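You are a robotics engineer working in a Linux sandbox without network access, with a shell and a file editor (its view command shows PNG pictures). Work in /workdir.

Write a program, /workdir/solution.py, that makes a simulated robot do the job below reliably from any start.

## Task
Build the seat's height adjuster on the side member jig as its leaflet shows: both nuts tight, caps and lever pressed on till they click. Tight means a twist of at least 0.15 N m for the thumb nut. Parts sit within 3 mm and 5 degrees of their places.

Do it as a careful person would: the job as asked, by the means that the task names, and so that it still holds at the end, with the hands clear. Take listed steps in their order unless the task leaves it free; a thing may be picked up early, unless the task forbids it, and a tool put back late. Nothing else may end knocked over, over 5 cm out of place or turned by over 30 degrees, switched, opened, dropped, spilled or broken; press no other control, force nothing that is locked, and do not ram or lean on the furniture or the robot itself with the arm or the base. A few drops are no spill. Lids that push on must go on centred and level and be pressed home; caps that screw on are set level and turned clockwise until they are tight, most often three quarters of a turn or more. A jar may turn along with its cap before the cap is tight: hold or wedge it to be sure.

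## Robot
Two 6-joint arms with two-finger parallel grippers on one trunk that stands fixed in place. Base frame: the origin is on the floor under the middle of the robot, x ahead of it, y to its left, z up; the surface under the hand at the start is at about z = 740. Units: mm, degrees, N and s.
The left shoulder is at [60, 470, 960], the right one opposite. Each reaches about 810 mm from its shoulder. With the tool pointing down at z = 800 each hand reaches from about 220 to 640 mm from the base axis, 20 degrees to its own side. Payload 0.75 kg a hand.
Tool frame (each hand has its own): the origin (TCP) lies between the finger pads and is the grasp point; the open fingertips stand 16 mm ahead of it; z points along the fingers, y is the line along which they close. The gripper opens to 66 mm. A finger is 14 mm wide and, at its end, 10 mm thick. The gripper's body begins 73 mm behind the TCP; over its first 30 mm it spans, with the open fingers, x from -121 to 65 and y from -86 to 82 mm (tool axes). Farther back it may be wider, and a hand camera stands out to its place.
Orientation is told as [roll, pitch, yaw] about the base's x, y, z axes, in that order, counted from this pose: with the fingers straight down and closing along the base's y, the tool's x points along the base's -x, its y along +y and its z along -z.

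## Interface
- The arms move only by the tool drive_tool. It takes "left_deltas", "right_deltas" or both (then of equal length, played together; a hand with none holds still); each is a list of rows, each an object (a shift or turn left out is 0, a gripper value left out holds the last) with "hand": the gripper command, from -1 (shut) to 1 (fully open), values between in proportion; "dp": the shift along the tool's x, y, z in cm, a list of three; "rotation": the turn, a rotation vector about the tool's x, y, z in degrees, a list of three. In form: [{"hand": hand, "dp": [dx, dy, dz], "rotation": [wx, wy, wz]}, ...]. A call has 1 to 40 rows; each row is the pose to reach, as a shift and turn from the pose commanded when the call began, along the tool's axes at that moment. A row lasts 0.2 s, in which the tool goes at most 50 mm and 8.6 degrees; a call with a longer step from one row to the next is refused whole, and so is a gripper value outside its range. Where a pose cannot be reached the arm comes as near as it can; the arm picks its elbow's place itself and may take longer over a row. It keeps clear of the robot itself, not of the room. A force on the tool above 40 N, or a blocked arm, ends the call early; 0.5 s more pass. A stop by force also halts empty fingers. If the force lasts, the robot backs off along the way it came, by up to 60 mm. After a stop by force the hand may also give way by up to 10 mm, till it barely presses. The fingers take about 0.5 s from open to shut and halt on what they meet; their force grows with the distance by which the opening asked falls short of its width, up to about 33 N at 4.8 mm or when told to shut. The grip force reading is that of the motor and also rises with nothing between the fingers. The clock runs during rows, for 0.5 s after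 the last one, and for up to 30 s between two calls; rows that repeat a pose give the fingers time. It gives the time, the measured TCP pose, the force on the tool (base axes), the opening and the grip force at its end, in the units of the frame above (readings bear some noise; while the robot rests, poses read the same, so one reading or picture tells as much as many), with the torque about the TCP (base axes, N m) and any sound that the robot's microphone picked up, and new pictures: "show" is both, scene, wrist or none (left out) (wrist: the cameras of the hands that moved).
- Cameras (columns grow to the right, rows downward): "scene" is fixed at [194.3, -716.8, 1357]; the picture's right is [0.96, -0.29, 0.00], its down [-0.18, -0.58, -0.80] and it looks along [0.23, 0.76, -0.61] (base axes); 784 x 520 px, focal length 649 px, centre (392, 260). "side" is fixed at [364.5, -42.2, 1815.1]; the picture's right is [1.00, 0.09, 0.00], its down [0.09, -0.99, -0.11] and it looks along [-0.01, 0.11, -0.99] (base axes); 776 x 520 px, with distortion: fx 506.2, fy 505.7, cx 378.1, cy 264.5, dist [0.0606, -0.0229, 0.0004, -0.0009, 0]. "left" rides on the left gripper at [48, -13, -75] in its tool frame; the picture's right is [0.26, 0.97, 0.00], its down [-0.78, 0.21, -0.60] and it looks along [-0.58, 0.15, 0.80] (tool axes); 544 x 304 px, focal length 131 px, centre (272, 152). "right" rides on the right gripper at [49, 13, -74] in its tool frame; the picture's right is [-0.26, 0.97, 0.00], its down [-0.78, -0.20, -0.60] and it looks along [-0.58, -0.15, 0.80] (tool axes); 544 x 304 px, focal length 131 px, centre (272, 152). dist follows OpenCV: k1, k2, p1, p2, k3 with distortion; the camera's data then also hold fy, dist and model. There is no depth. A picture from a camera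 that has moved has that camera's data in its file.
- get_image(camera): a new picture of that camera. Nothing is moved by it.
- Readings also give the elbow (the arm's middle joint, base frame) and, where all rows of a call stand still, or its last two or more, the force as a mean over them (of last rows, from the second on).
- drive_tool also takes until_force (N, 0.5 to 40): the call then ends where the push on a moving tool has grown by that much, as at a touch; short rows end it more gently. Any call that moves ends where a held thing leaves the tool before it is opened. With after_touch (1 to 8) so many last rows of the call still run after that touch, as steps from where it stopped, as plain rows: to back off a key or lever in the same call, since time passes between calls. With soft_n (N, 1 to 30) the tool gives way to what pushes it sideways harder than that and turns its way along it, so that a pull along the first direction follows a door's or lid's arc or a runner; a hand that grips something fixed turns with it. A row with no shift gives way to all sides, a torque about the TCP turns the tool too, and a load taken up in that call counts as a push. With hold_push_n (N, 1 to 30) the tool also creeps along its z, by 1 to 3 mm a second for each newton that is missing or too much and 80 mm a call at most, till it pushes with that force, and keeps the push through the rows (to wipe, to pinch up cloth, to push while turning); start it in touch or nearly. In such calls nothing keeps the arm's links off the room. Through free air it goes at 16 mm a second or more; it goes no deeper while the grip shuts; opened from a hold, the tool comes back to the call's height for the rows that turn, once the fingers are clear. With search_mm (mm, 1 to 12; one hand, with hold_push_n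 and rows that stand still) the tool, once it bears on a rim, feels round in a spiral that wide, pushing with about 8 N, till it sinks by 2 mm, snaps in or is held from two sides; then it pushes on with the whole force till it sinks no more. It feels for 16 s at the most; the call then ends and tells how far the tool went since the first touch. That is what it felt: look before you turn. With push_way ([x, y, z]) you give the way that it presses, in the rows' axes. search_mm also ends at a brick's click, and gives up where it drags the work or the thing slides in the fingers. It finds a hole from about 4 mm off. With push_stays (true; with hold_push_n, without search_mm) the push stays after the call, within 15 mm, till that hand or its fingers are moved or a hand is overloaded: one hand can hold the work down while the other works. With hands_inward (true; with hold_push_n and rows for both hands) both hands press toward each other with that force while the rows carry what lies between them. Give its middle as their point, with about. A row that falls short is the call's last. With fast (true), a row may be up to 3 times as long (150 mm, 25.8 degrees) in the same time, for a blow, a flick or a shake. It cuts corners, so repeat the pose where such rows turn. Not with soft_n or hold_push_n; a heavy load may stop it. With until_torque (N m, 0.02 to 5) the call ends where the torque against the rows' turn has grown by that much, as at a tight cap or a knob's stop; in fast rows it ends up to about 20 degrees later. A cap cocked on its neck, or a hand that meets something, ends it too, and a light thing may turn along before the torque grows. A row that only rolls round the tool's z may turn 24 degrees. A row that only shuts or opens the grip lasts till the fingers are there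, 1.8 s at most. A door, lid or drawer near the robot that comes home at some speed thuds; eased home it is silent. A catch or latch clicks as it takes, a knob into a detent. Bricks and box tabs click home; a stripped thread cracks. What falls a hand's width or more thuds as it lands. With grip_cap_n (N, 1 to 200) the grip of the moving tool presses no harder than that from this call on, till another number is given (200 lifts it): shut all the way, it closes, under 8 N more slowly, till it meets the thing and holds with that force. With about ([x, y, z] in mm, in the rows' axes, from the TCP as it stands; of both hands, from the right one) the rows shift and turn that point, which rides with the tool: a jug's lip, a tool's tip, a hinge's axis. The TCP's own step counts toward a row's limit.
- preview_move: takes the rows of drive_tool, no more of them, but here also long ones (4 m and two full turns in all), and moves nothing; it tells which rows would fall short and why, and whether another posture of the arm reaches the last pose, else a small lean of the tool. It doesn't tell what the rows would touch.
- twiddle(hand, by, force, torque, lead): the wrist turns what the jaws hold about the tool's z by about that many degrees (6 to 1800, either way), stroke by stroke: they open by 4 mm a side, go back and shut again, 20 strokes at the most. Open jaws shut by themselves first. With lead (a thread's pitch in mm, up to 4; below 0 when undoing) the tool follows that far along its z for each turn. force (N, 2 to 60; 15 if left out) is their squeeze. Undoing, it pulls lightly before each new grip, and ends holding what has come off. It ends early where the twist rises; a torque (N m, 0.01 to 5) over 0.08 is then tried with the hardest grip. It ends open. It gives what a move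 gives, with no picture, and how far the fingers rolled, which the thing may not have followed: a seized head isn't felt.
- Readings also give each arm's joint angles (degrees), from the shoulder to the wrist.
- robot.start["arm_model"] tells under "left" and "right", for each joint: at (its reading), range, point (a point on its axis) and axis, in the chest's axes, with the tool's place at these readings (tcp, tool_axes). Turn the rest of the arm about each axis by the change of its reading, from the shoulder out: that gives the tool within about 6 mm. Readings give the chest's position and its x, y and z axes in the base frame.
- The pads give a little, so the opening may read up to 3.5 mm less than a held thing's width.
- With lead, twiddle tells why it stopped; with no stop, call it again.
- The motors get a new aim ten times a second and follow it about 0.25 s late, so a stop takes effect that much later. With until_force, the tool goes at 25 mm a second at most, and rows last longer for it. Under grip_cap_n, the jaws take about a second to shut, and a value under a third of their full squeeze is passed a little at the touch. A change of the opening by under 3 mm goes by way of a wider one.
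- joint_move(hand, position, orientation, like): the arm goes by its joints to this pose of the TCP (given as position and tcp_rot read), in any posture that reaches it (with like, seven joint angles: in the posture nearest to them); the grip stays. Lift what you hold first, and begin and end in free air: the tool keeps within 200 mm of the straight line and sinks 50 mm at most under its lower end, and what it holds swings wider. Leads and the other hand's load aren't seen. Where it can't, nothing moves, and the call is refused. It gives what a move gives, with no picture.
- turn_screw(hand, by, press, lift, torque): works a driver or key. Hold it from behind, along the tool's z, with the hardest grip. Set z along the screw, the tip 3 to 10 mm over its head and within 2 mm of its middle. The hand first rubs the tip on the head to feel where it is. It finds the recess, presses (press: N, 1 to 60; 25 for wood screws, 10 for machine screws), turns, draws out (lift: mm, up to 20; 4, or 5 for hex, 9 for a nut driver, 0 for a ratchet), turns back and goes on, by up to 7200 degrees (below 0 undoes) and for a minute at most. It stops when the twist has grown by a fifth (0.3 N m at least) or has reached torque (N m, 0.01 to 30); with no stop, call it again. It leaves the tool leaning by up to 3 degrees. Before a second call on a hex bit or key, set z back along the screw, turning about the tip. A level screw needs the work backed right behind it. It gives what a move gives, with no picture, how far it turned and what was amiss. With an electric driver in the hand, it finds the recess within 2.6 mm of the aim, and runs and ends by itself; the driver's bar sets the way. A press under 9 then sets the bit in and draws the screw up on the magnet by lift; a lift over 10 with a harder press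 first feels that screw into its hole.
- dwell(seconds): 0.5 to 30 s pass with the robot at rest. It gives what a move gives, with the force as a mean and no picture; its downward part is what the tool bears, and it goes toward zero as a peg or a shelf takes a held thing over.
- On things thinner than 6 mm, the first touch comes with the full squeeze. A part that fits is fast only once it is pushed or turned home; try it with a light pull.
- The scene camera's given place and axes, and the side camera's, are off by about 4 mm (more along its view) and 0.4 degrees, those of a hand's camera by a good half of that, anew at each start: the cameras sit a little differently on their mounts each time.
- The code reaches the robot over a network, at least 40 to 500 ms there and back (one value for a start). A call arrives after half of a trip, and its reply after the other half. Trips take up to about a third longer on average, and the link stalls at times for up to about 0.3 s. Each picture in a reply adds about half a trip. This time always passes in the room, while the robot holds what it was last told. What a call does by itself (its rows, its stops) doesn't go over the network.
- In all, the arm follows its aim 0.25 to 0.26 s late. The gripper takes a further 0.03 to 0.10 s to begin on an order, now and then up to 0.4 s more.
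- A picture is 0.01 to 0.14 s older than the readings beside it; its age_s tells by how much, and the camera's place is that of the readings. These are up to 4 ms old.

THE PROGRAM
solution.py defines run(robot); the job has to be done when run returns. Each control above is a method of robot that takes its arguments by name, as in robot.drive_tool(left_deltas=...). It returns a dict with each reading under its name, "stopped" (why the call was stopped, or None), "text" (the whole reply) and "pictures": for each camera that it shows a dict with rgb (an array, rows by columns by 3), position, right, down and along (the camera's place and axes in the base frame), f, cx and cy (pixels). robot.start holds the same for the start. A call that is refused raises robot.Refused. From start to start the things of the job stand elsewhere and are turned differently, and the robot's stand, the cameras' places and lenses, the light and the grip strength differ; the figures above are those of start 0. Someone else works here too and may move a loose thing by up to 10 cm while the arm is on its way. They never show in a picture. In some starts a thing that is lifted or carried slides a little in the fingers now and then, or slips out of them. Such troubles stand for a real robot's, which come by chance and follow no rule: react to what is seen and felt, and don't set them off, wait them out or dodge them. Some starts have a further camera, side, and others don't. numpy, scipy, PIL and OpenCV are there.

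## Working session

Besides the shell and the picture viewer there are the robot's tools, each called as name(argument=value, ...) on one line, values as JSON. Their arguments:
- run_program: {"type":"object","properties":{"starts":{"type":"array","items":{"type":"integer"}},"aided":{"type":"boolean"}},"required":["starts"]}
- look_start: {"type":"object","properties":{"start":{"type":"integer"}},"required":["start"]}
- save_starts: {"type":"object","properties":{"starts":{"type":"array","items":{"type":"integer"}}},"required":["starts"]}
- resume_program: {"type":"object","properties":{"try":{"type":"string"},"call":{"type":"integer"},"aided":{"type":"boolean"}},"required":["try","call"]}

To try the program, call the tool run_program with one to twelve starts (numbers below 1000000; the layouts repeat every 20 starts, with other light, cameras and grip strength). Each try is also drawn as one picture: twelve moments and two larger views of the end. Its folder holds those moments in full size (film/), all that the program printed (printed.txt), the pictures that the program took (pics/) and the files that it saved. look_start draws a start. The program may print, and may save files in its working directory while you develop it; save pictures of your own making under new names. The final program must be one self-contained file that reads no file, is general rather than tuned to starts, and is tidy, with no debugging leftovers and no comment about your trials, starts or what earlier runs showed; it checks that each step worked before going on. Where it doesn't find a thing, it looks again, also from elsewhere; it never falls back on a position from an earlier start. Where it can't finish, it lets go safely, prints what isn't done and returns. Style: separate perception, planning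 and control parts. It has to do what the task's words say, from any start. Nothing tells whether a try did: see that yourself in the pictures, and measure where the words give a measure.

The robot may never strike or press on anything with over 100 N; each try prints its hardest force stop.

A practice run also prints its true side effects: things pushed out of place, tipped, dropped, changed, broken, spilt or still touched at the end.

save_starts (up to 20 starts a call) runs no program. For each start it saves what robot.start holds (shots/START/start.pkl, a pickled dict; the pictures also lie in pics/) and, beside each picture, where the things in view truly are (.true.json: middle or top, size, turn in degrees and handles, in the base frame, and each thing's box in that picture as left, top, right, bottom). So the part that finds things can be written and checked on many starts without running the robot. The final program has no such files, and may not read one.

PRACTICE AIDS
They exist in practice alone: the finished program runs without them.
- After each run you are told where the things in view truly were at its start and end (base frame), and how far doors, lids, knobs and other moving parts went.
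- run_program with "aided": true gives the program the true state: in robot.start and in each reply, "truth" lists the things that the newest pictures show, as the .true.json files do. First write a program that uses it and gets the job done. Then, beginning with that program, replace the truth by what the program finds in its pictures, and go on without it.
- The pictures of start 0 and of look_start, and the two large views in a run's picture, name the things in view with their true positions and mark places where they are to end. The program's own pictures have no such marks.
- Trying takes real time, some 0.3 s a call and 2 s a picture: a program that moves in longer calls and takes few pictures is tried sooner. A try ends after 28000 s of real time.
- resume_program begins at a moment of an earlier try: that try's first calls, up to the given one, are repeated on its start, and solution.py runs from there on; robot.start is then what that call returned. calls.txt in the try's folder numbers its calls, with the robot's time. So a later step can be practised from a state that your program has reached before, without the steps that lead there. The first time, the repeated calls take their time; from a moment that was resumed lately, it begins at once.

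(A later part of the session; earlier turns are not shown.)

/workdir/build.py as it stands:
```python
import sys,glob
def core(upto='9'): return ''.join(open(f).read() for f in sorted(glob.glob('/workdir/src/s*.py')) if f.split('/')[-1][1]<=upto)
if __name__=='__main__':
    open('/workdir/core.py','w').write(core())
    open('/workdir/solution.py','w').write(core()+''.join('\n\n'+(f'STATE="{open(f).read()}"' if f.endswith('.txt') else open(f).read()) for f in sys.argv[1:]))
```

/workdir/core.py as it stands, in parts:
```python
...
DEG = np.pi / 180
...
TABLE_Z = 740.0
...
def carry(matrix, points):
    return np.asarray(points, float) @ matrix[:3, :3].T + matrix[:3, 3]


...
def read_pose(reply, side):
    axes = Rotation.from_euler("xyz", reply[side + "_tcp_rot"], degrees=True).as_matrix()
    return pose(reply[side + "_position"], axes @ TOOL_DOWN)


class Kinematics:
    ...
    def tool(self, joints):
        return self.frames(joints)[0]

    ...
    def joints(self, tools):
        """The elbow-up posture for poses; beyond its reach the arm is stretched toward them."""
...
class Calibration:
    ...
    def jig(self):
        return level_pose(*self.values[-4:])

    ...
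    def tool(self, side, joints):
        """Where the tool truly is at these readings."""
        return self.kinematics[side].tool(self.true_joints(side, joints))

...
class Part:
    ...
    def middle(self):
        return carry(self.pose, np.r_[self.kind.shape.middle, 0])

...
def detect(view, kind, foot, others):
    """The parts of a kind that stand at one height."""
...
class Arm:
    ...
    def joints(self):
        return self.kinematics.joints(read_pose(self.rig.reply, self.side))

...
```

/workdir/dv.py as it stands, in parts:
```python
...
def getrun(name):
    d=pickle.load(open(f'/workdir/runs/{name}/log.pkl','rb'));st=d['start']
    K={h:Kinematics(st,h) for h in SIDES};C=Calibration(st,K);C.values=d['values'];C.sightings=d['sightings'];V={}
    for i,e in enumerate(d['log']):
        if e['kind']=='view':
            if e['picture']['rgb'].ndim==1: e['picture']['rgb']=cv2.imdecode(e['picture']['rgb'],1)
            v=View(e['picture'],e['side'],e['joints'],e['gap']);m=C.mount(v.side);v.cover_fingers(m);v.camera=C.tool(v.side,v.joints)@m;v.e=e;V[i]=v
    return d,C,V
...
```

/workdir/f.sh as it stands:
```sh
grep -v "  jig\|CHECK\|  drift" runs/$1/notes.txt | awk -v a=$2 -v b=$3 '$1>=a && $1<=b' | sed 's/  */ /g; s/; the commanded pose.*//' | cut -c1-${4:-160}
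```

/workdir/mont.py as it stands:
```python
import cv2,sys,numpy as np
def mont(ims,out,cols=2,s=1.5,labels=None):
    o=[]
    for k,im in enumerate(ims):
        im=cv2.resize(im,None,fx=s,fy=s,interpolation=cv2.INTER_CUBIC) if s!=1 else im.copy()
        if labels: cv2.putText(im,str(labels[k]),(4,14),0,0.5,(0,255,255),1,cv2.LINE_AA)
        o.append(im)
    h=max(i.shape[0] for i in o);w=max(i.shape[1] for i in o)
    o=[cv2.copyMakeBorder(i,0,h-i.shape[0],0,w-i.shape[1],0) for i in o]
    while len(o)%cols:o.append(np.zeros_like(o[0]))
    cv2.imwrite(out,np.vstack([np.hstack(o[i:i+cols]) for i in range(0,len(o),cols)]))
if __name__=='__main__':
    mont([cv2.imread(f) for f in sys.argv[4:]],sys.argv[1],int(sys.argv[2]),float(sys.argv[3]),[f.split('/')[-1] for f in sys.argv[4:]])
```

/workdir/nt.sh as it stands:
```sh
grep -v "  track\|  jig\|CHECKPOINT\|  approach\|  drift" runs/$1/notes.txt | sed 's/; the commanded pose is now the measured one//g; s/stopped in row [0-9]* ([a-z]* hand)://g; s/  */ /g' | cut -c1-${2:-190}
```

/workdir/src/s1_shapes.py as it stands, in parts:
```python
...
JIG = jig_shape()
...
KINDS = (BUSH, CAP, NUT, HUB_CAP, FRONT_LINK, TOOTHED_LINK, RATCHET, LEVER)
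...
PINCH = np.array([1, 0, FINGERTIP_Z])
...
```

```bash
cd /workdir; sh nt.sh 033_start0 200 | sed -n '/^145/,/^167/p' | head; sh f.sh 033_start319 265 281 200; cat > t46.py <<'E'
# where was a kind detected over time: t46.py RUN kindno
from dv import *
d,C,V=getrun(sys.argv[1]);k=KINDS[int(sys.argv[2])];last=None
for i,v in V.items():
    if v.gap<60: continue
    for p in detect(v,k,TABLE_Z,[(JIG,C.jig)]):
        if p.weight>.4 and(last is None or np.linalg.norm(p.middle-last)>4): print(i,p.middle.round(),round(p.weight,2));last=p.middle
        elif p.weight>.4: print(i,end=' ')
E
python3 t46.py 033_start319 3;echo; python3 t46.py 033_start331 3
```

```text
145 PART heeled [ 415.16 -150.66 740.29] -63.73 0.99
145 LEG left 32.75 40.0 False [325.35 255.35 740. ]
148 postures 0.18 0.58 0.56
160 route [ 417. -154. 30.] [395. -84. 45.] [384. -49. 65.] [366. 16. 77.] [363. 29. 85.] [351. 78. 85.] [337. 147. 47.] [327. 221. 45.] [323. 253. 30.]
167 PART heeled [327.1 255.2 740. ] -134.82 0.0
265 PART lying [ 339.1 -224.88 740. ] -30.34 0.0
265 LEG right 9.86 31.0 True [ 370. -255. 740.]
267 track 266 thumb nut True 0.82 0.89 [-4.07 -0.53 -0.21] [0. 0.02 0.21] z -0.21 gap 65.8
267 postures 0.23 0.33 0.86
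269 track 268 thumb nut True 0.79 1.02 [ 0.14 0.08 -0.23] [-0. 0. 0.28] z -0.51 gap 40.5
271 approach 0 [-1.37 -0.34 -0.14] 1.41
273 track 272 thumb nut True 0.72 0.48 [0.36 0.07 0.06] [-0.08 0.05 -0.78] z -0.45 gap 20.3
273 route [ 335. -223. 29.] [ 412. -237. 32.] [ 370. -261. 32.]
274 TROUBLE the right arm was stopped: stopped in row 15 (right hand): the force on the tool passed its limit at 41 N (the readings are from after the stop)
274 route [ 388. -202. 31.] [ 415. -229. 32.] [ 419. -229. 32.]
277 track 276 thumb nut True 0.94 0.54 [-0.36 -0.14 -0.32] [0.26 0.84 0.27] z 15.82 gap 20.3
281 PART up [ 414.92 -224.49 740. ] 0.0 0.0
281 LEG right 0.76 0.0 False None
34 [ 281. -216.  740.] 0.43
60 88 113 137 159 204 234 240 266 [ 259. -293.  740.] 0.62

6 [ 393. -117.  740.] 0.46
8 25 56 58 76 96 [328. -99. 740.] 0.58
163 248 
```

```bash
cd /workdir; cat > t47.py <<'E'
from dv import *
d,C,V=getrun(sys.argv[1]);L=d['log'];print('jig',C.jig[:3,3])
for i in range(int(sys.argv[2]),int(sys.argv[3])):
    e=L[i]
    if e['kind']!='call':continue
    r=e['reply'];side=e['args'].get('hand') or ('left' if 'left_deltas' in e['args'] else 'right');K=C.kinematics[side];q=K.joints(read_pose(r,side));T=C.tool(side,q)
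    print(i,e['control'],side,len(e['args'].get(side+'_deltas',[])),'pinch',carry(T,PINCH).round(),'z',T[:3,2],'x',T[:3,0],'q',(q/DEG).round(),'F',r[side+'_wrist_force'],r[side+'_ft_torque'],'gap',r[side+'_finger_gap'],r['stopped'] and r['stopped'][:60],r.get('heard'))
E
python3 t47.py 033_start319 258 280 | sed 's/  */ /g'
```

```text
jig [370.06 -38.13 740.04]
259 drive_tool right 38 pinch [ 341. -226. 761.] z [ 0.6 -0.35 -0.72] x [-0.62 0.36 -0.69] q [ 64. 44. 108. -59. 53. 144.] F [-2.1, -6.7, 4.1] [-0.21, -0.06, -0.18] gap 20.8 None None
261 drive_tool right 3 pinch [ 341. -226. 752.] z [ 0.6 -0.36 -0.72] x [-0.62 0.37 -0.7 ] q [ 64. 45. 107. -60. 53. 146.] F [-3.8, -6.6, 3.8] [0.12, 0.12, 0.02] gap 20.8 None None
262 joint_move right 0 pinch [ 341. -226. 750.] z [ 0.59 -0.36 -0.72] x [-0.61 0.37 -0.7 ] q [ 64. 46. 107. -60. 53. 146.] F [-5.2, -10.7, 8.2] [0.21, 0.07, 0.19] gap 20.8 None None
263 drive_tool right 1 pinch [ 340. -229. 750.] z [ 0.59 -0.38 -0.71] x [-0.61 0.37 -0.7 ] q [ 64. 46. 107. -59. 54. 146.] F [-6.4, -7.2, 6.1] [0.88, 0.12, 0.94] gap 27.7 None None
264 drive_tool right 5 pinch [ 339. -228. 781.] z [ 0.59 -0.37 -0.72] x [-0.61 0.37 -0.7 ] q [ 64. 40. 108. -56. 56. 141.] F [4.6, 6.7, -6.4] [0.2, 0.02, 0.16] gap 29.7 None None
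265 drive_tool right 23 pinch [ 364. -240. 830.] z [-0.44 0.26 -0.86] x [-0.74 0.43 0.51] q [23. 40. 87. 26. 75. 43.] F [-9.4, -4.0, 0.9] [-0.04, -0.26, -0.04] gap 65.8 None None
267 drive_tool right 5 pinch [ 334. -222. 769.] z [-0.45 0.26 -0.86] x [-0.75 0.42 0.51] q [27. 45. 93. 29. 64. 40.] F [1.3, 0.0, 2.4] [0.05, 0.18, 0.04] gap 40.5 None None
269 joint_move right 0 pinch [ 334. -223. 751.] z [-0.45 0.25 -0.86] x [-0.74 0.43 0.52] q [27. 48. 92. 30. 62. 39.] F [-8.6, -4.1, 3.9] [-0.06, 0.19, 0.11] gap 36.5 None None
270 joint_move right 0 pinch [ 336. -222. 745.] z [-0.45 0.26 -0.86] x [-0.75 0.42 0.51] q [27. 49. 92. 30. 61. 38.] F [2.3, 1.7, 3.3] [-0.05, 0.22, 0.12] gap 36.5 None None
271 drive_tool right 1 pinch [ 335. -223. 744.] z [-0.45 0.26 -0.86] x [-0.74 0.42 0.51] q [27. 49. 93. 30. 61. 38.] F [3.3, -0.1, 5.7] [-0.06, 0.08, 0.1] gap 20.3 None None
273 drive_tool right 35 pinch [ 388. -202. 751.] z [-0.07 0.04 -1. ] x [-0.64 0.76 0.07] q [36. 45. 90. 6. 48. 84.] F [3.9, 3.0, -0.4] [-0.02, -0.06, 0.06] gap 20.3 stopped in row 15 (right hand): the force on the tool passed None
274 drive_tool right 20 pinch [ 415. -231. 756.] z [ 0.48 -0.5 -0.72] x [-0.52 0.5 -0.69] q [ 53. 52. 90. -51. 61. 135.] F [-4.3, -4.8, 3.6] [-0.13, 0.03, -0.17] gap 20.3 None None
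275 joint_move right 0 pinch [ 418. -228. 757.] z [ 0.48 -0.49 -0.72] x [-0.52 0.5 -0.69] q [ 53. 52. 89. -51. 61. 135.] F [-5.4, -7.8, 3.9] [0.17, 0.09, 0.02] gap 20.3 None None
277 drive_tool right 3 pinch [ 419. -229. 750.] z [ 0.49 -0.5 -0.71] x [-0.51 0.5 -0.7 ] q [ 54. 54. 89. -52. 61. 136.] F [-4.2, -7.6, 4.3] [0.24, 0.09, 0.09] gap 20.3 None None
278 joint_move right 0 pinch [ 419. -228. 748.] z [ 0.49 -0.5 -0.71] x [-0.51 0.5 -0.7 ] q [ 54. 54. 88. -52. 61. 137.] F [-6.4, -8.2, 6.4] [-0.22, -0.01, -0.11] gap 20.3 None None
279 drive_tool right 1 pinch [ 420. -227. 748.] z [ 0.5 -0.5 -0.71] x [-0.51 0.5 -0.7 ] q [ 54. 54. 88. -52. 61. 137.] F [0.9, 1.2, -0.2] [-0.09, -0.08, 0.01] gap 29.1 None None
```

View /workdir/runs/033_start319/film.png

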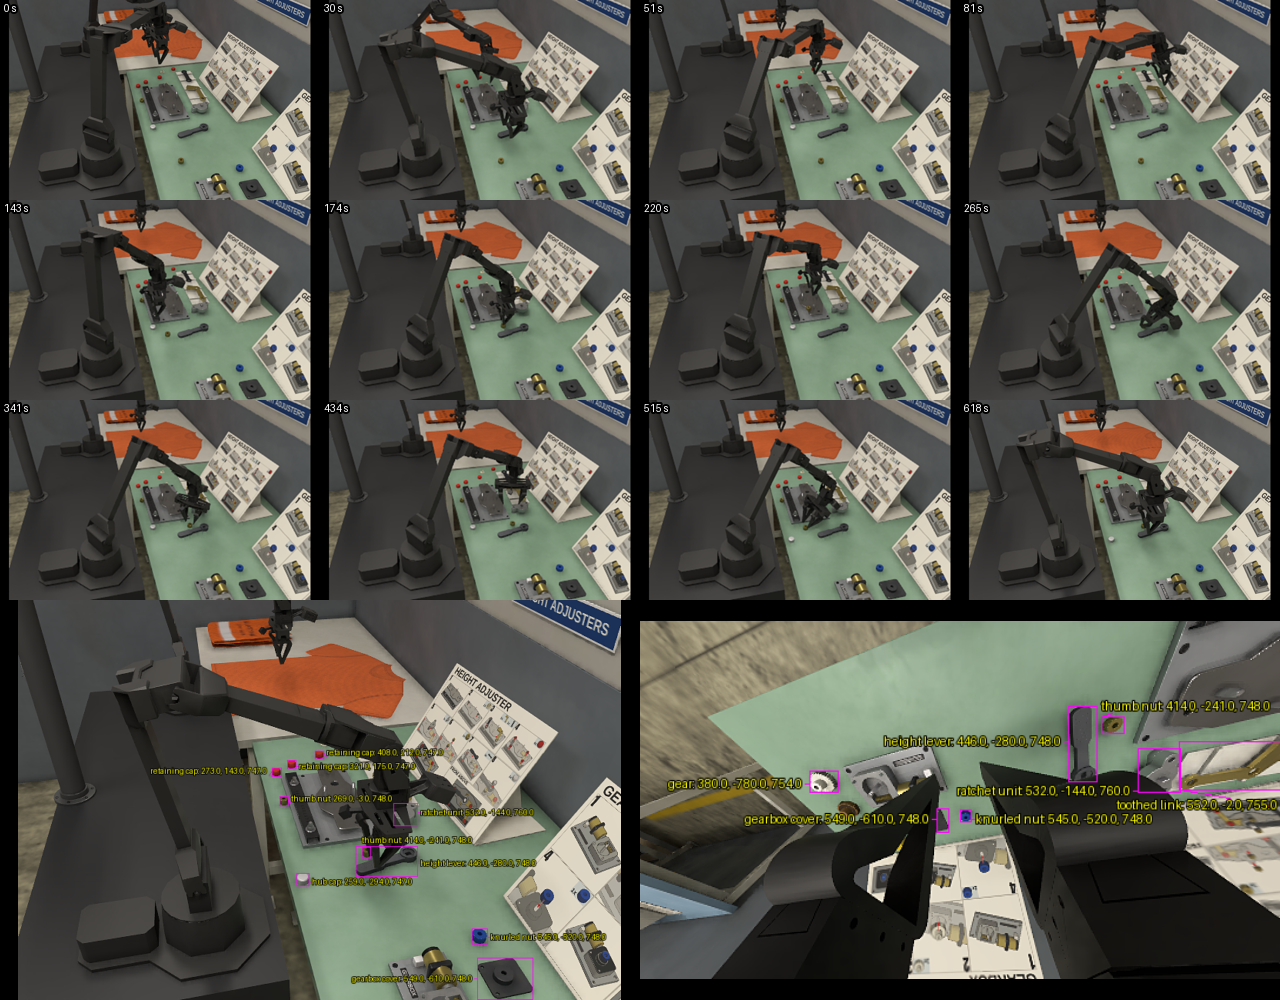

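```bash
cd /workdir; ls; wc -l src/*.py; cat src/s4_plan.py
```

```text
ba.py
base.py
build.py
cal8.pkl
core.py
dev.py
dv.py
e1.py
e2.py
e3.py
e4.py
ed.py
f.sh
fing.py
fing2.py
fitlib.py
fr1.py
jigfit.py
jigs.pkl
kin1.pkl
kin1.py
kin2.py
kin3.py
lay.py
mont.py
nt.sh
nuts.pkl
pfit.py
pics
pins.py
pins2.py
rect.py
runs
shots
solution.py
src
src_024
src_025
src_029
src_032
start0
t1.py
t10.out
t10.py
t10a.out
t11.py
t12.py
t13.py
t14.py
t15.py
t16.py
t17.py
t18.py
t19.py
t2.py
t20.py
t21.py
t22.py
t23.py
t24.py
t25.py
t26.py
t27.py
t28.py
t29.py
t3.py
t30.py
t31.py
t32.py
t33.py
t34.py
t35.py
t36.py
t37.py
t38.py
t39.py
t4.py
t40.py
t41.py
t42.py
t43.py
t44.py
t45.py
t46.py
t47.py
t5.py
t6.py
t7.py
t8.py
t9.py
v
x1.py
x10.py
x11.py
x12.py
x13.py
x14.py
x2.py
x3.py
x4.py
x5.py
x6.py
x7.py
x8.py
x9.py
   152 src/s0_common.py
   290 src/s1_shapes.py
   213 src/s2_vision.py
   308 src/s3_find.py
   319 src/s4_plan.py
   279 src/s5_control.py
   109 src/s6_survey.py
   358 src/s7_hand.py
   138 src/s8_job.py
  2166 total


# ======================================================================================
# Planning
# ======================================================================================

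LONGEST_SPAN = 601.5
TRAVEL_Z = 832.0


def hand_pose(x, y, z, yaw=0.0, tilt=0.0):
    """The tool pointing down, turned by yaw, with its fingers tilted away from its camera."""
    return pose((x, y, z), turn((0, 0, yaw)) @ turn((0, -tilt, 0)) @ TOOL_DOWN)


def within_reach(kinematics, tool, span=LONGEST_SPAN):
    """The pose, drawn toward the shoulder at its height as far as needed."""
    wrist = kinematics.wrist(tool)
    excess = np.hypot(*wrist[:2]) - np.sqrt(span ** 2 - wrist[2] ** 2)
    return pose(np.r_[-max(0, excess) * unit(wrist[:2]), 0]) @ tool


def sweep(kinematics, start, goal, pace):
    """Joints from one posture to another; the wrist goes straight and a load stays level."""
    first, last = kinematics.tool(start), kinematics.tool(goal)
    change = last[:3, :3] @ first[:3, :3].T
    rough = (goal - start) @ (1, 0, 0, 0, 0, -1)
    spin = rough + wrapped(np.arctan2(change[1, 0] - change[0, 1], change[0, 0] + change[1, 1]) - rough)
    rest = twist_between(level_pose(0, 0, 0, spin) @ first, last)[3:]
    turning = max(abs(goal - start)[3:].max(), abs(spin) + np.linalg.norm(rest))
    effort = max(np.linalg.norm(last[:3, 3] - first[:3, 3]) / pace, turning / (6 * DEG))
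    count = int(1.5 + 1.2 * effort)
    path = []
    for time in np.arange(1, count) / count:
        share = time - 0.5 * np.sin(2 * np.pi * time) / (2 * np.pi)
        axes = turn((0, 0, share * spin)) @ first[:3, :3] @ turn(share * rest)
        wrist = (1 - share) * kinematics.wrist(first) + share * kinematics.wrist(last)
        path.append(kinematics.joints(
            pose(kinematics.shoulder + wrist + kinematics.hand * axes[:, 2], axes)))
    return path + [goal]


def strain(calibration, side, tools):
    """How awkward poses are for an arm; infinite where it can't take them."""
    joints = np.moveaxis(calibration.readings(side, tools), -1, 0) / DEG
    _, shoulder, elbow, forearm, pitch, roll = joints
    possible = ((shoulder < 79.5) & (elbow > 19) & (elbow < 145) & (abs(forearm) < 70)
                & (pitch > 28) & (pitch < 118) & (abs(roll) < 155))
    span = calibration.kinematics[side].longest_span * np.cos(elbow * DEG / 2)
    cost = ((np.maximum(span - 535, 0) / 28) ** 2 + (np.maximum(span - 585, 0) / 5) ** 2
            + (forearm / 60) ** 2 + (roll / 200) ** 2)
    return np.where(possible, cost, np.inf)


def hand_points(gap):
    """Points on the fingers at an opening, and on the gripper's body, in the tool's frame."""
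    sections = ((FINGERTIP_Z, -2, 8, 3), (13, -5, 9, 7), (6, -7, 11, 10), (-5, -10, 13, 13),
                (-20, -15, 16, 18), (-38, -22, 28, 42))
    fingers = [(x, sign * (gap / 2 + y), z) for z, back, front, thickness in sections
               for x in np.linspace(back, front, 3) for y in (0, thickness / 2, thickness)
               for sign in (1, -1)]
    body = [(x, y, -71) for x in (-27, 25) for y in np.linspace(-86, 86, 7)]
    body += [(x, y, -73) for x in (-121, -95, -60, 45, 65) for y in (-32, 0, 32)]
    return np.array(fingers), np.array(body)


class Terrain:
    """How high things stand above the table, for keeping the hand clear of them.

    What was never seen as table is taken to rise away from the robot as the leaflet does.
    """
    PAD_TOP, SLOPE, SLIVER = 4.5, 2.0, 10.0
    STAND_EDGE, STAND_TOP = 188.0, 100.0
    HEADROOM, LOWEST_WAY = 13.0, 24.0

    def __init__(self, scene, without=None):
        self.scene = scene
        self.table, pad = scene.ground(scene.loose)
        self.heights = np.where(pad & ~self.table, self.PAD_TOP, 0).astype(np.float32)
        for shape, at in scene.things(without):
            own = shape.height_at(scene.local(at))
            self.heights = np.maximum(self.heights, (own + at[2, 3] - TABLE_Z) * (own > 0))
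        known = self.table | (self.heights > 0)
        known = cv2.morphologyEx(known.astype(np.uint8), cv2.MORPH_CLOSE, np.ones((5, 5))) > 0
        columns = np.arange(known.shape[1])
        last_known = np.maximum.accumulate(np.where(known, columns, -1), axis=1)
        depth = (columns - last_known) * (last_known >= 0) * scene.CELL
        self.heights = np.maximum(self.heights, self.SLOPE * depth * (depth > self.SLIVER))
        self.heights[scene.places[..., 0] < self.STAND_EDGE] = self.STAND_TOP
        self.grown = {margin: self.dilated(self.heights, margin) for margin in (2, 6, 16)}

    def dilated(self, heights, margin):
        size = 2 * round(margin / self.scene.CELL) + 1
        return cv2.dilate(heights.astype(np.float32),
                          cv2.getStructuringElement(cv2.MORPH_ELLIPSE, (size, size)))

    def at(self, grid, points):
        cells = np.round((points[..., :2] - self.scene.places[0, 0]) / self.scene.CELL).astype(int)
        return grid[cells[..., 1].clip(0, grid.shape[0] - 1), cells[..., 0].clip(0, grid.shape[1] - 1)]

    def crowding(self, tools, gap):
        """A cost for coming near things with the hand; infinite where it would touch them."""
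        cost = 0.0
        for points, margins in zip(hand_points(gap), ((2, 6), (6, 16))):
            places = points @ np.swapaxes(tools[..., :3, :3], -1, -2) + tools[..., None, :3, 3]
            for margin, price in zip(margins, (np.inf, 1.5)):
                room = places[..., 2] - TABLE_Z - self.at(self.grown[margin], places)
                cost = cost + np.where(room.min(-1) < 0, price, 0)
        return cost

    def props_up(self, part):
        """Whether a part that lies below the pins touches something on which it may lean."""
        foot, rim = part.pose[2, 3] - TABLE_Z, carry(part.pose, part.kind.shape.points)
        return foot < PIN_TOP and self.at(self.grown[2], rim).max() > foot + 3

    def route(self, tools, points):
        """Lifts a way until these points of the tool clear everything; gives its corners."""
        places = points @ np.swapaxes(tools[:, :3, :3], 1, 2) + tools[:, None, :3, 3]
        floor = np.clip(self.at(self.grown[16], places) + self.HEADROOM, self.LOWEST_WAY, None)
        lifts = (TABLE_Z + floor - places[..., 2]).max(1).clip(0, 110)
        gone = np.r_[0, np.linalg.norm(np.diff(places[..., :2], axis=0), axis=2).mean(1).cumsum()]
        heights = (tools[:, 2, 3] + lifts - 0.7 * abs(gone[:, None] - gone)).max(1)
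        corners = [0]
        for last in range(2, len(tools)):
            ends, stretch = [corners[-1], last], slice(corners[-1], last)
            excess = np.interp(gone[stretch], gone[ends], heights[ends]) - heights[stretch]
            if excess.min() < -2 or excess.max() > 10:
                corners.append(last - 1)
        return [raised(tools[k], heights[k] - tools[k, 2, 3]) for k in corners + [-1]]

    def resting_places(self, kind):
        """Poses between the arms at which a part can be put down: on the table or on the jig."""
        shape = kind.shape
        grid = np.mgrid[-140:140:4, -140:140:4].reshape(2, -1).T
        footprint = np.c_[grid, 0 * grid[:, 0]][shape.height_at(grid) > 0]
        spots = np.mgrid[250:560:15, -270:271:15].reshape(2, -1).T
        ledges = [(x, y, 0) for x in (-65, 0, 15, 30, 45, 60) for y in range(-105, 125, 15)]
        ledges = carry(self.scene.calibration.jig, ledges)[:, :2]
        edge = self.dilated(~self.table & (self.heights == 0), 30) > 0
        places = []
        for yaw in np.arange(0, kind.period or 0.1, 15 * DEG):
            at = level_pose(0, 0, 0, yaw) @ level_pose(*-shape.middle, 0)
            under = carry(at, footprint)[:, :2] + spots[:, None]
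            free = (self.at(self.grown[16], under) == 0).all(1) & ~self.at(edge, under).any(1)
            places += [level_pose(*spot, TABLE_Z) @ at for spot in spots[free]]
            under = carry(at, footprint)[:, :2] + ledges[:, None]
            borne = (abs(self.at(self.heights, under) - MEMBER_TOP) < 0.5).mean(1)
            free = self.at(self.grown[6], under).max(1) < MEMBER_TOP + 0.5
            places += [level_pose(*spot, TABLE_Z + MEMBER_TOP) @ at
                       for spot in ledges[free & (borne > (0.8 if kind.period else 0.99))]]
        return np.array(places).reshape(-1, 4, 4)


@dataclass
class Leg:
    """One pick and place. The hand's pose is given in the part's frame at either end."""
    cost: float
    side: str = ""
    width: float = 0.0
    picking: np.ndarray = None
    placing: np.ndarray = None
    spin: np.ndarray = None     # how the part is turned on its target
    rest: np.ndarray = None     # where it is put down for another grasp, if it must be
    origin: np.ndarray = None   # where it lay
    becomes: Kind = None        # for a toppled part: how it will lie
    tip: np.ndarray = field(default_factory=pose)   # and how it is tipped up for that


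class Planner:
    """Chooses how to take one part to its seat, by way of a resting place if need be."""
    TILTS = np.array([0, 3, 6, 9, 12, 15, 18, 24, 30, 35, 40, 44, -8, -16, -24]) * DEG
    FARTHEST_BACK = -31 * DEG
    AWKWARD_TILT, AWKWARD_ROLLING = 16 * DEG, 9 * DEG
    PICK_PLAY, PLACE_PLAY = 15.0, 8.0
    REGRASP, MAKESHIFT = 5.0, 10.0

    def __init__(self, scene, part, grips=None, failures=0):
        """After failures the prices are shuffled, so that other grasps get their turn."""
        self.calibration, self.part, self.terrain = scene.calibration, part, Terrain(scene, part)
        kind = part.kind
        tilts = np.r_[self.TILTS, self.FARTHEST_BACK] if kind.righted else self.TILTS
        grasps = [(*grip, tilt, grip in kind.makeshifts)
                  for grip in grips or kind.grips + kind.makeshifts for tilt in tilts]
        x, y, heights, yaws, self.widths, tilts, makeshift = np.transpose(grasps)
        self.hands = np.array([self.hand(*grasp) for grasp in zip(x, y, heights, yaws * DEG, tilts)])
        self.prices = ((tilts / self.AWKWARD_TILT) ** 2 + (0.1 + 0.4 * makeshift) * heights
                       + 0.04 * np.hypot(x - kind.balance[0], y - kind.balance[1])
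                       + np.random.default_rng(failures).random(len(grasps)) * max(0, failures - 1))
        rolling = (tilts / self.AWKWARD_ROLLING) ** 2 * (kind is NUT)
        self.staying_prices = rolling + self.MAKESHIFT * makeshift
        self.seat_prices = np.minimum(rolling, self.REGRASP) + self.MAKESHIFT * makeshift
        self.drop = max(0, 1 - heights.min())
        self.spins = self.ways = kind.spins
        self.way_prices = np.zeros(len(self.spins))
        if kind.period and not kind.righted and part.pose[2, 3] > TABLE_Z + 5:
            rolls = np.array([0, 4, -4, 8, -8, 12, -12])
            self.ways = np.array([pose(axes=turn((roll * DEG, 0, 0))) for roll in rolls])
            self.way_prices = abs(rolls) * 0.5

    @staticmethod
    def hand(x, y, height, yaw, tilt):
        """The hand that pinches at x, y with the lower corner of its fingertips at that height."""
        pinch = 1.0 + 3.0 * max(tilt, 0) / (30 * DEG)
        dip = max((7.8 - pinch) * np.sin(tilt), (-1.8 - pinch) * np.sin(tilt))
        return hand_pose(x, y, height + dip, yaw, tilt) @ pose((-pinch, 0, -FINGERTIP_Z))

    def costs(self, side, at, ways, rise, play=None):
        """The cost of each grasp, taken each way round, at poses of the part.

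        With the fingers' play given, nearness to other things is counted too.
        """
        tools = at[..., None, None, :, :] @ ways[:, None] @ self.hands
        cost = np.maximum(strain(self.calibration, side, tools),
                          strain(self.calibration, side, raised(tools, rise))) + self.prices / 2
        if play is not None:
            for width in set(self.widths):
                chosen = np.isfinite(cost) & (self.widths == width)
                cost[chosen] += self.terrain.crowding(tools[chosen], min(width + play, 66))
        return cost

    def leg(self, start, ways, way_prices, goal, rise, end_prices=0.0):
        legs = []
        for side in SIDES:
            picks = self.costs(side, start, ways, 15, self.PICK_PLAY) + way_prices[:, None]
            places = self.costs(side, goal, self.spins, rise, self.PLACE_PLAY)
            totals = picks.min(0) + places.min(0) + end_prices
            best = totals.argmin()
            hand = self.hands[best]
            legs.append(Leg(totals[best], side, self.widths[best],
                            ways[picks[:, best].argmin()] @ hand, hand,
                            self.spins[places[:, best].argmin()]))
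        return min(legs, key=lambda leg: leg.cost)

    def in_place(self):
        """The best grasp for a part that is to stay where it is."""
        return self.leg(self.part.pose, self.spins, np.zeros(len(self.spins)), self.part.pose, 15,
                        self.staying_prices)

    def first_leg(self, goal, rise):
        """The next leg toward a goal that is entered from `rise` above it."""
        best = self.leg(self.part.pose, self.ways, self.way_prices, goal, rise, self.seat_prices)
        if best.cost > self.REGRASP + 1:
            best = min(best, self.by_resting_place(goal, rise, best.cost), key=lambda leg: leg.cost)
        return best

    def nearest_rest(self, leg, tool):
        """Ends a leg at an easy resting place near a pose of the tool, else at its origin.

        A part that is to lie on its side is laid so that the hand can right it from there.
        """
        kind = leg.becomes or self.part.kind
        rests = self.terrain.resting_places(kind)
        if self.part.kind.righted:
            rests = rests[rests[:, 2, 3] == TABLE_Z]
        hands = [raised(leg.tip @ leg.placing, self.drop)]
        if kind.righted:
            hands.append(self.hand(*kind.grips[0][:3], np.pi, self.TILTS.max()))
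        tools = rests[:, None, None] @ kind.spins[:, None] @ np.array(hands)
        costs = (strain(self.calibration, leg.side, raised(tools, 15)).sum(-1)
                 + np.linalg.norm(tools[..., 0, :3, 3] - tool[:3, 3], axis=-1) / 100
                 + np.linalg.norm(tools[..., 0, :3, :3] - tool[:3, :3], axis=(-2, -1)))
        for index in np.argsort(costs, axis=None)[:3000]:
            rest, spin = np.unravel_index(index, costs.shape)
            if np.isfinite(costs[rest, spin]) and not np.any(self.terrain.crowding(
                    tools[rest, spin], leg.width + self.PLACE_PLAY)):
                leg.rest, leg.spin = rests[rest], kind.spins[spin]
                return
        leg.rest, leg.spin = leg.origin, leg.picking @ inverse(leg.placing)

    def righting(self):
        """The leg that tips a toppled part back, far enough for it to fall the rest of the way.

        The hand leans one way to grip it and the other way to set it down. Where it cannot lean
        far enough, the part is only laid better.
        """
        kind, legs = self.part.kind, []
        leans = np.arctan2(-self.hands[:, 0, 2], -self.hands[:, 2, 2])
        angles = leans + np.where(self.hands[:, 0, 0] > 0, -self.FARTHEST_BACK, self.TILTS.max())
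        left = abs(kind.tipping - angles)
        enough = (left < 30 * DEG) & (abs(self.hands[:, 1, 1]) > 0.9)
        for side in SIDES:
            picks = self.costs(side, self.part.pose, self.ways, 15, self.PICK_PLAY)
            picks += np.where(enough, left / (2 * DEG), 25)
            way, best = np.unravel_index(picks.argmin(), picks.shape)
            leg = Leg(picks[way, best], side, self.widths[best], self.ways[way] @ self.hands[best],
                      self.hands[best])
            if enough[best]:
                middle = kind.righted.shape.top / 2 + 7.5 * np.sin(left[best])
                leg.tip = (pose((0, 0, middle), turn((0, -angles[best], 0)))
                           @ pose((0, 0, -kind.shape.top / 2)))
                leg.becomes = kind.righted
            self.nearest_rest(leg, self.part.pose @ leg.picking)
            legs += [leg] * (leg.rest is not None)
        return min(legs, key=lambda leg: leg.cost, default=Leg(np.inf))

    def by_resting_place(self, goal, rise, limit):
        rests = self.terrain.resting_places(self.part.kind)
        there, onward = np.full((2, len(rests)), np.inf)
        for side in SIDES:
            picks = self.costs(side, self.part.pose, self.ways, 15, self.PICK_PLAY)
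            picks = (picks + self.way_prices[:, None]).min(0)
            places = self.costs(side, goal, self.spins, rise, self.PLACE_PLAY).min(0) + self.seat_prices
            for first in range(0, len(rests), 500):
                batch = slice(first, first + 500)
                between = self.costs(side, rests[batch], self.spins, 15).min(1)
                there[batch] = np.minimum(there[batch], (picks + between).min(1))
                onward[batch] = np.minimum(onward[batch], (places + between).min(1))
        detours = self.REGRASP + np.linalg.norm(rests[:, :3, 3] - self.part.middle, axis=1) / 400
        best, bounds = Leg(np.inf), there + onward + detours
        for index in np.argsort(bounds)[:150]:
            if bounds[index] >= min(limit, best.cost):
                break
            leg = self.leg(self.part.pose, self.ways, self.way_prices,
                           raised(rests[index], self.drop), 15)
            after = self.leg(rests[index], self.spins, np.zeros(len(self.spins)), goal, rise,
                             self.seat_prices)
            leg.cost, leg.rest = leg.cost + after.cost + detours[index], rests[index]
            best = min(best, leg, key=lambda leg: leg.cost)
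        return best
```

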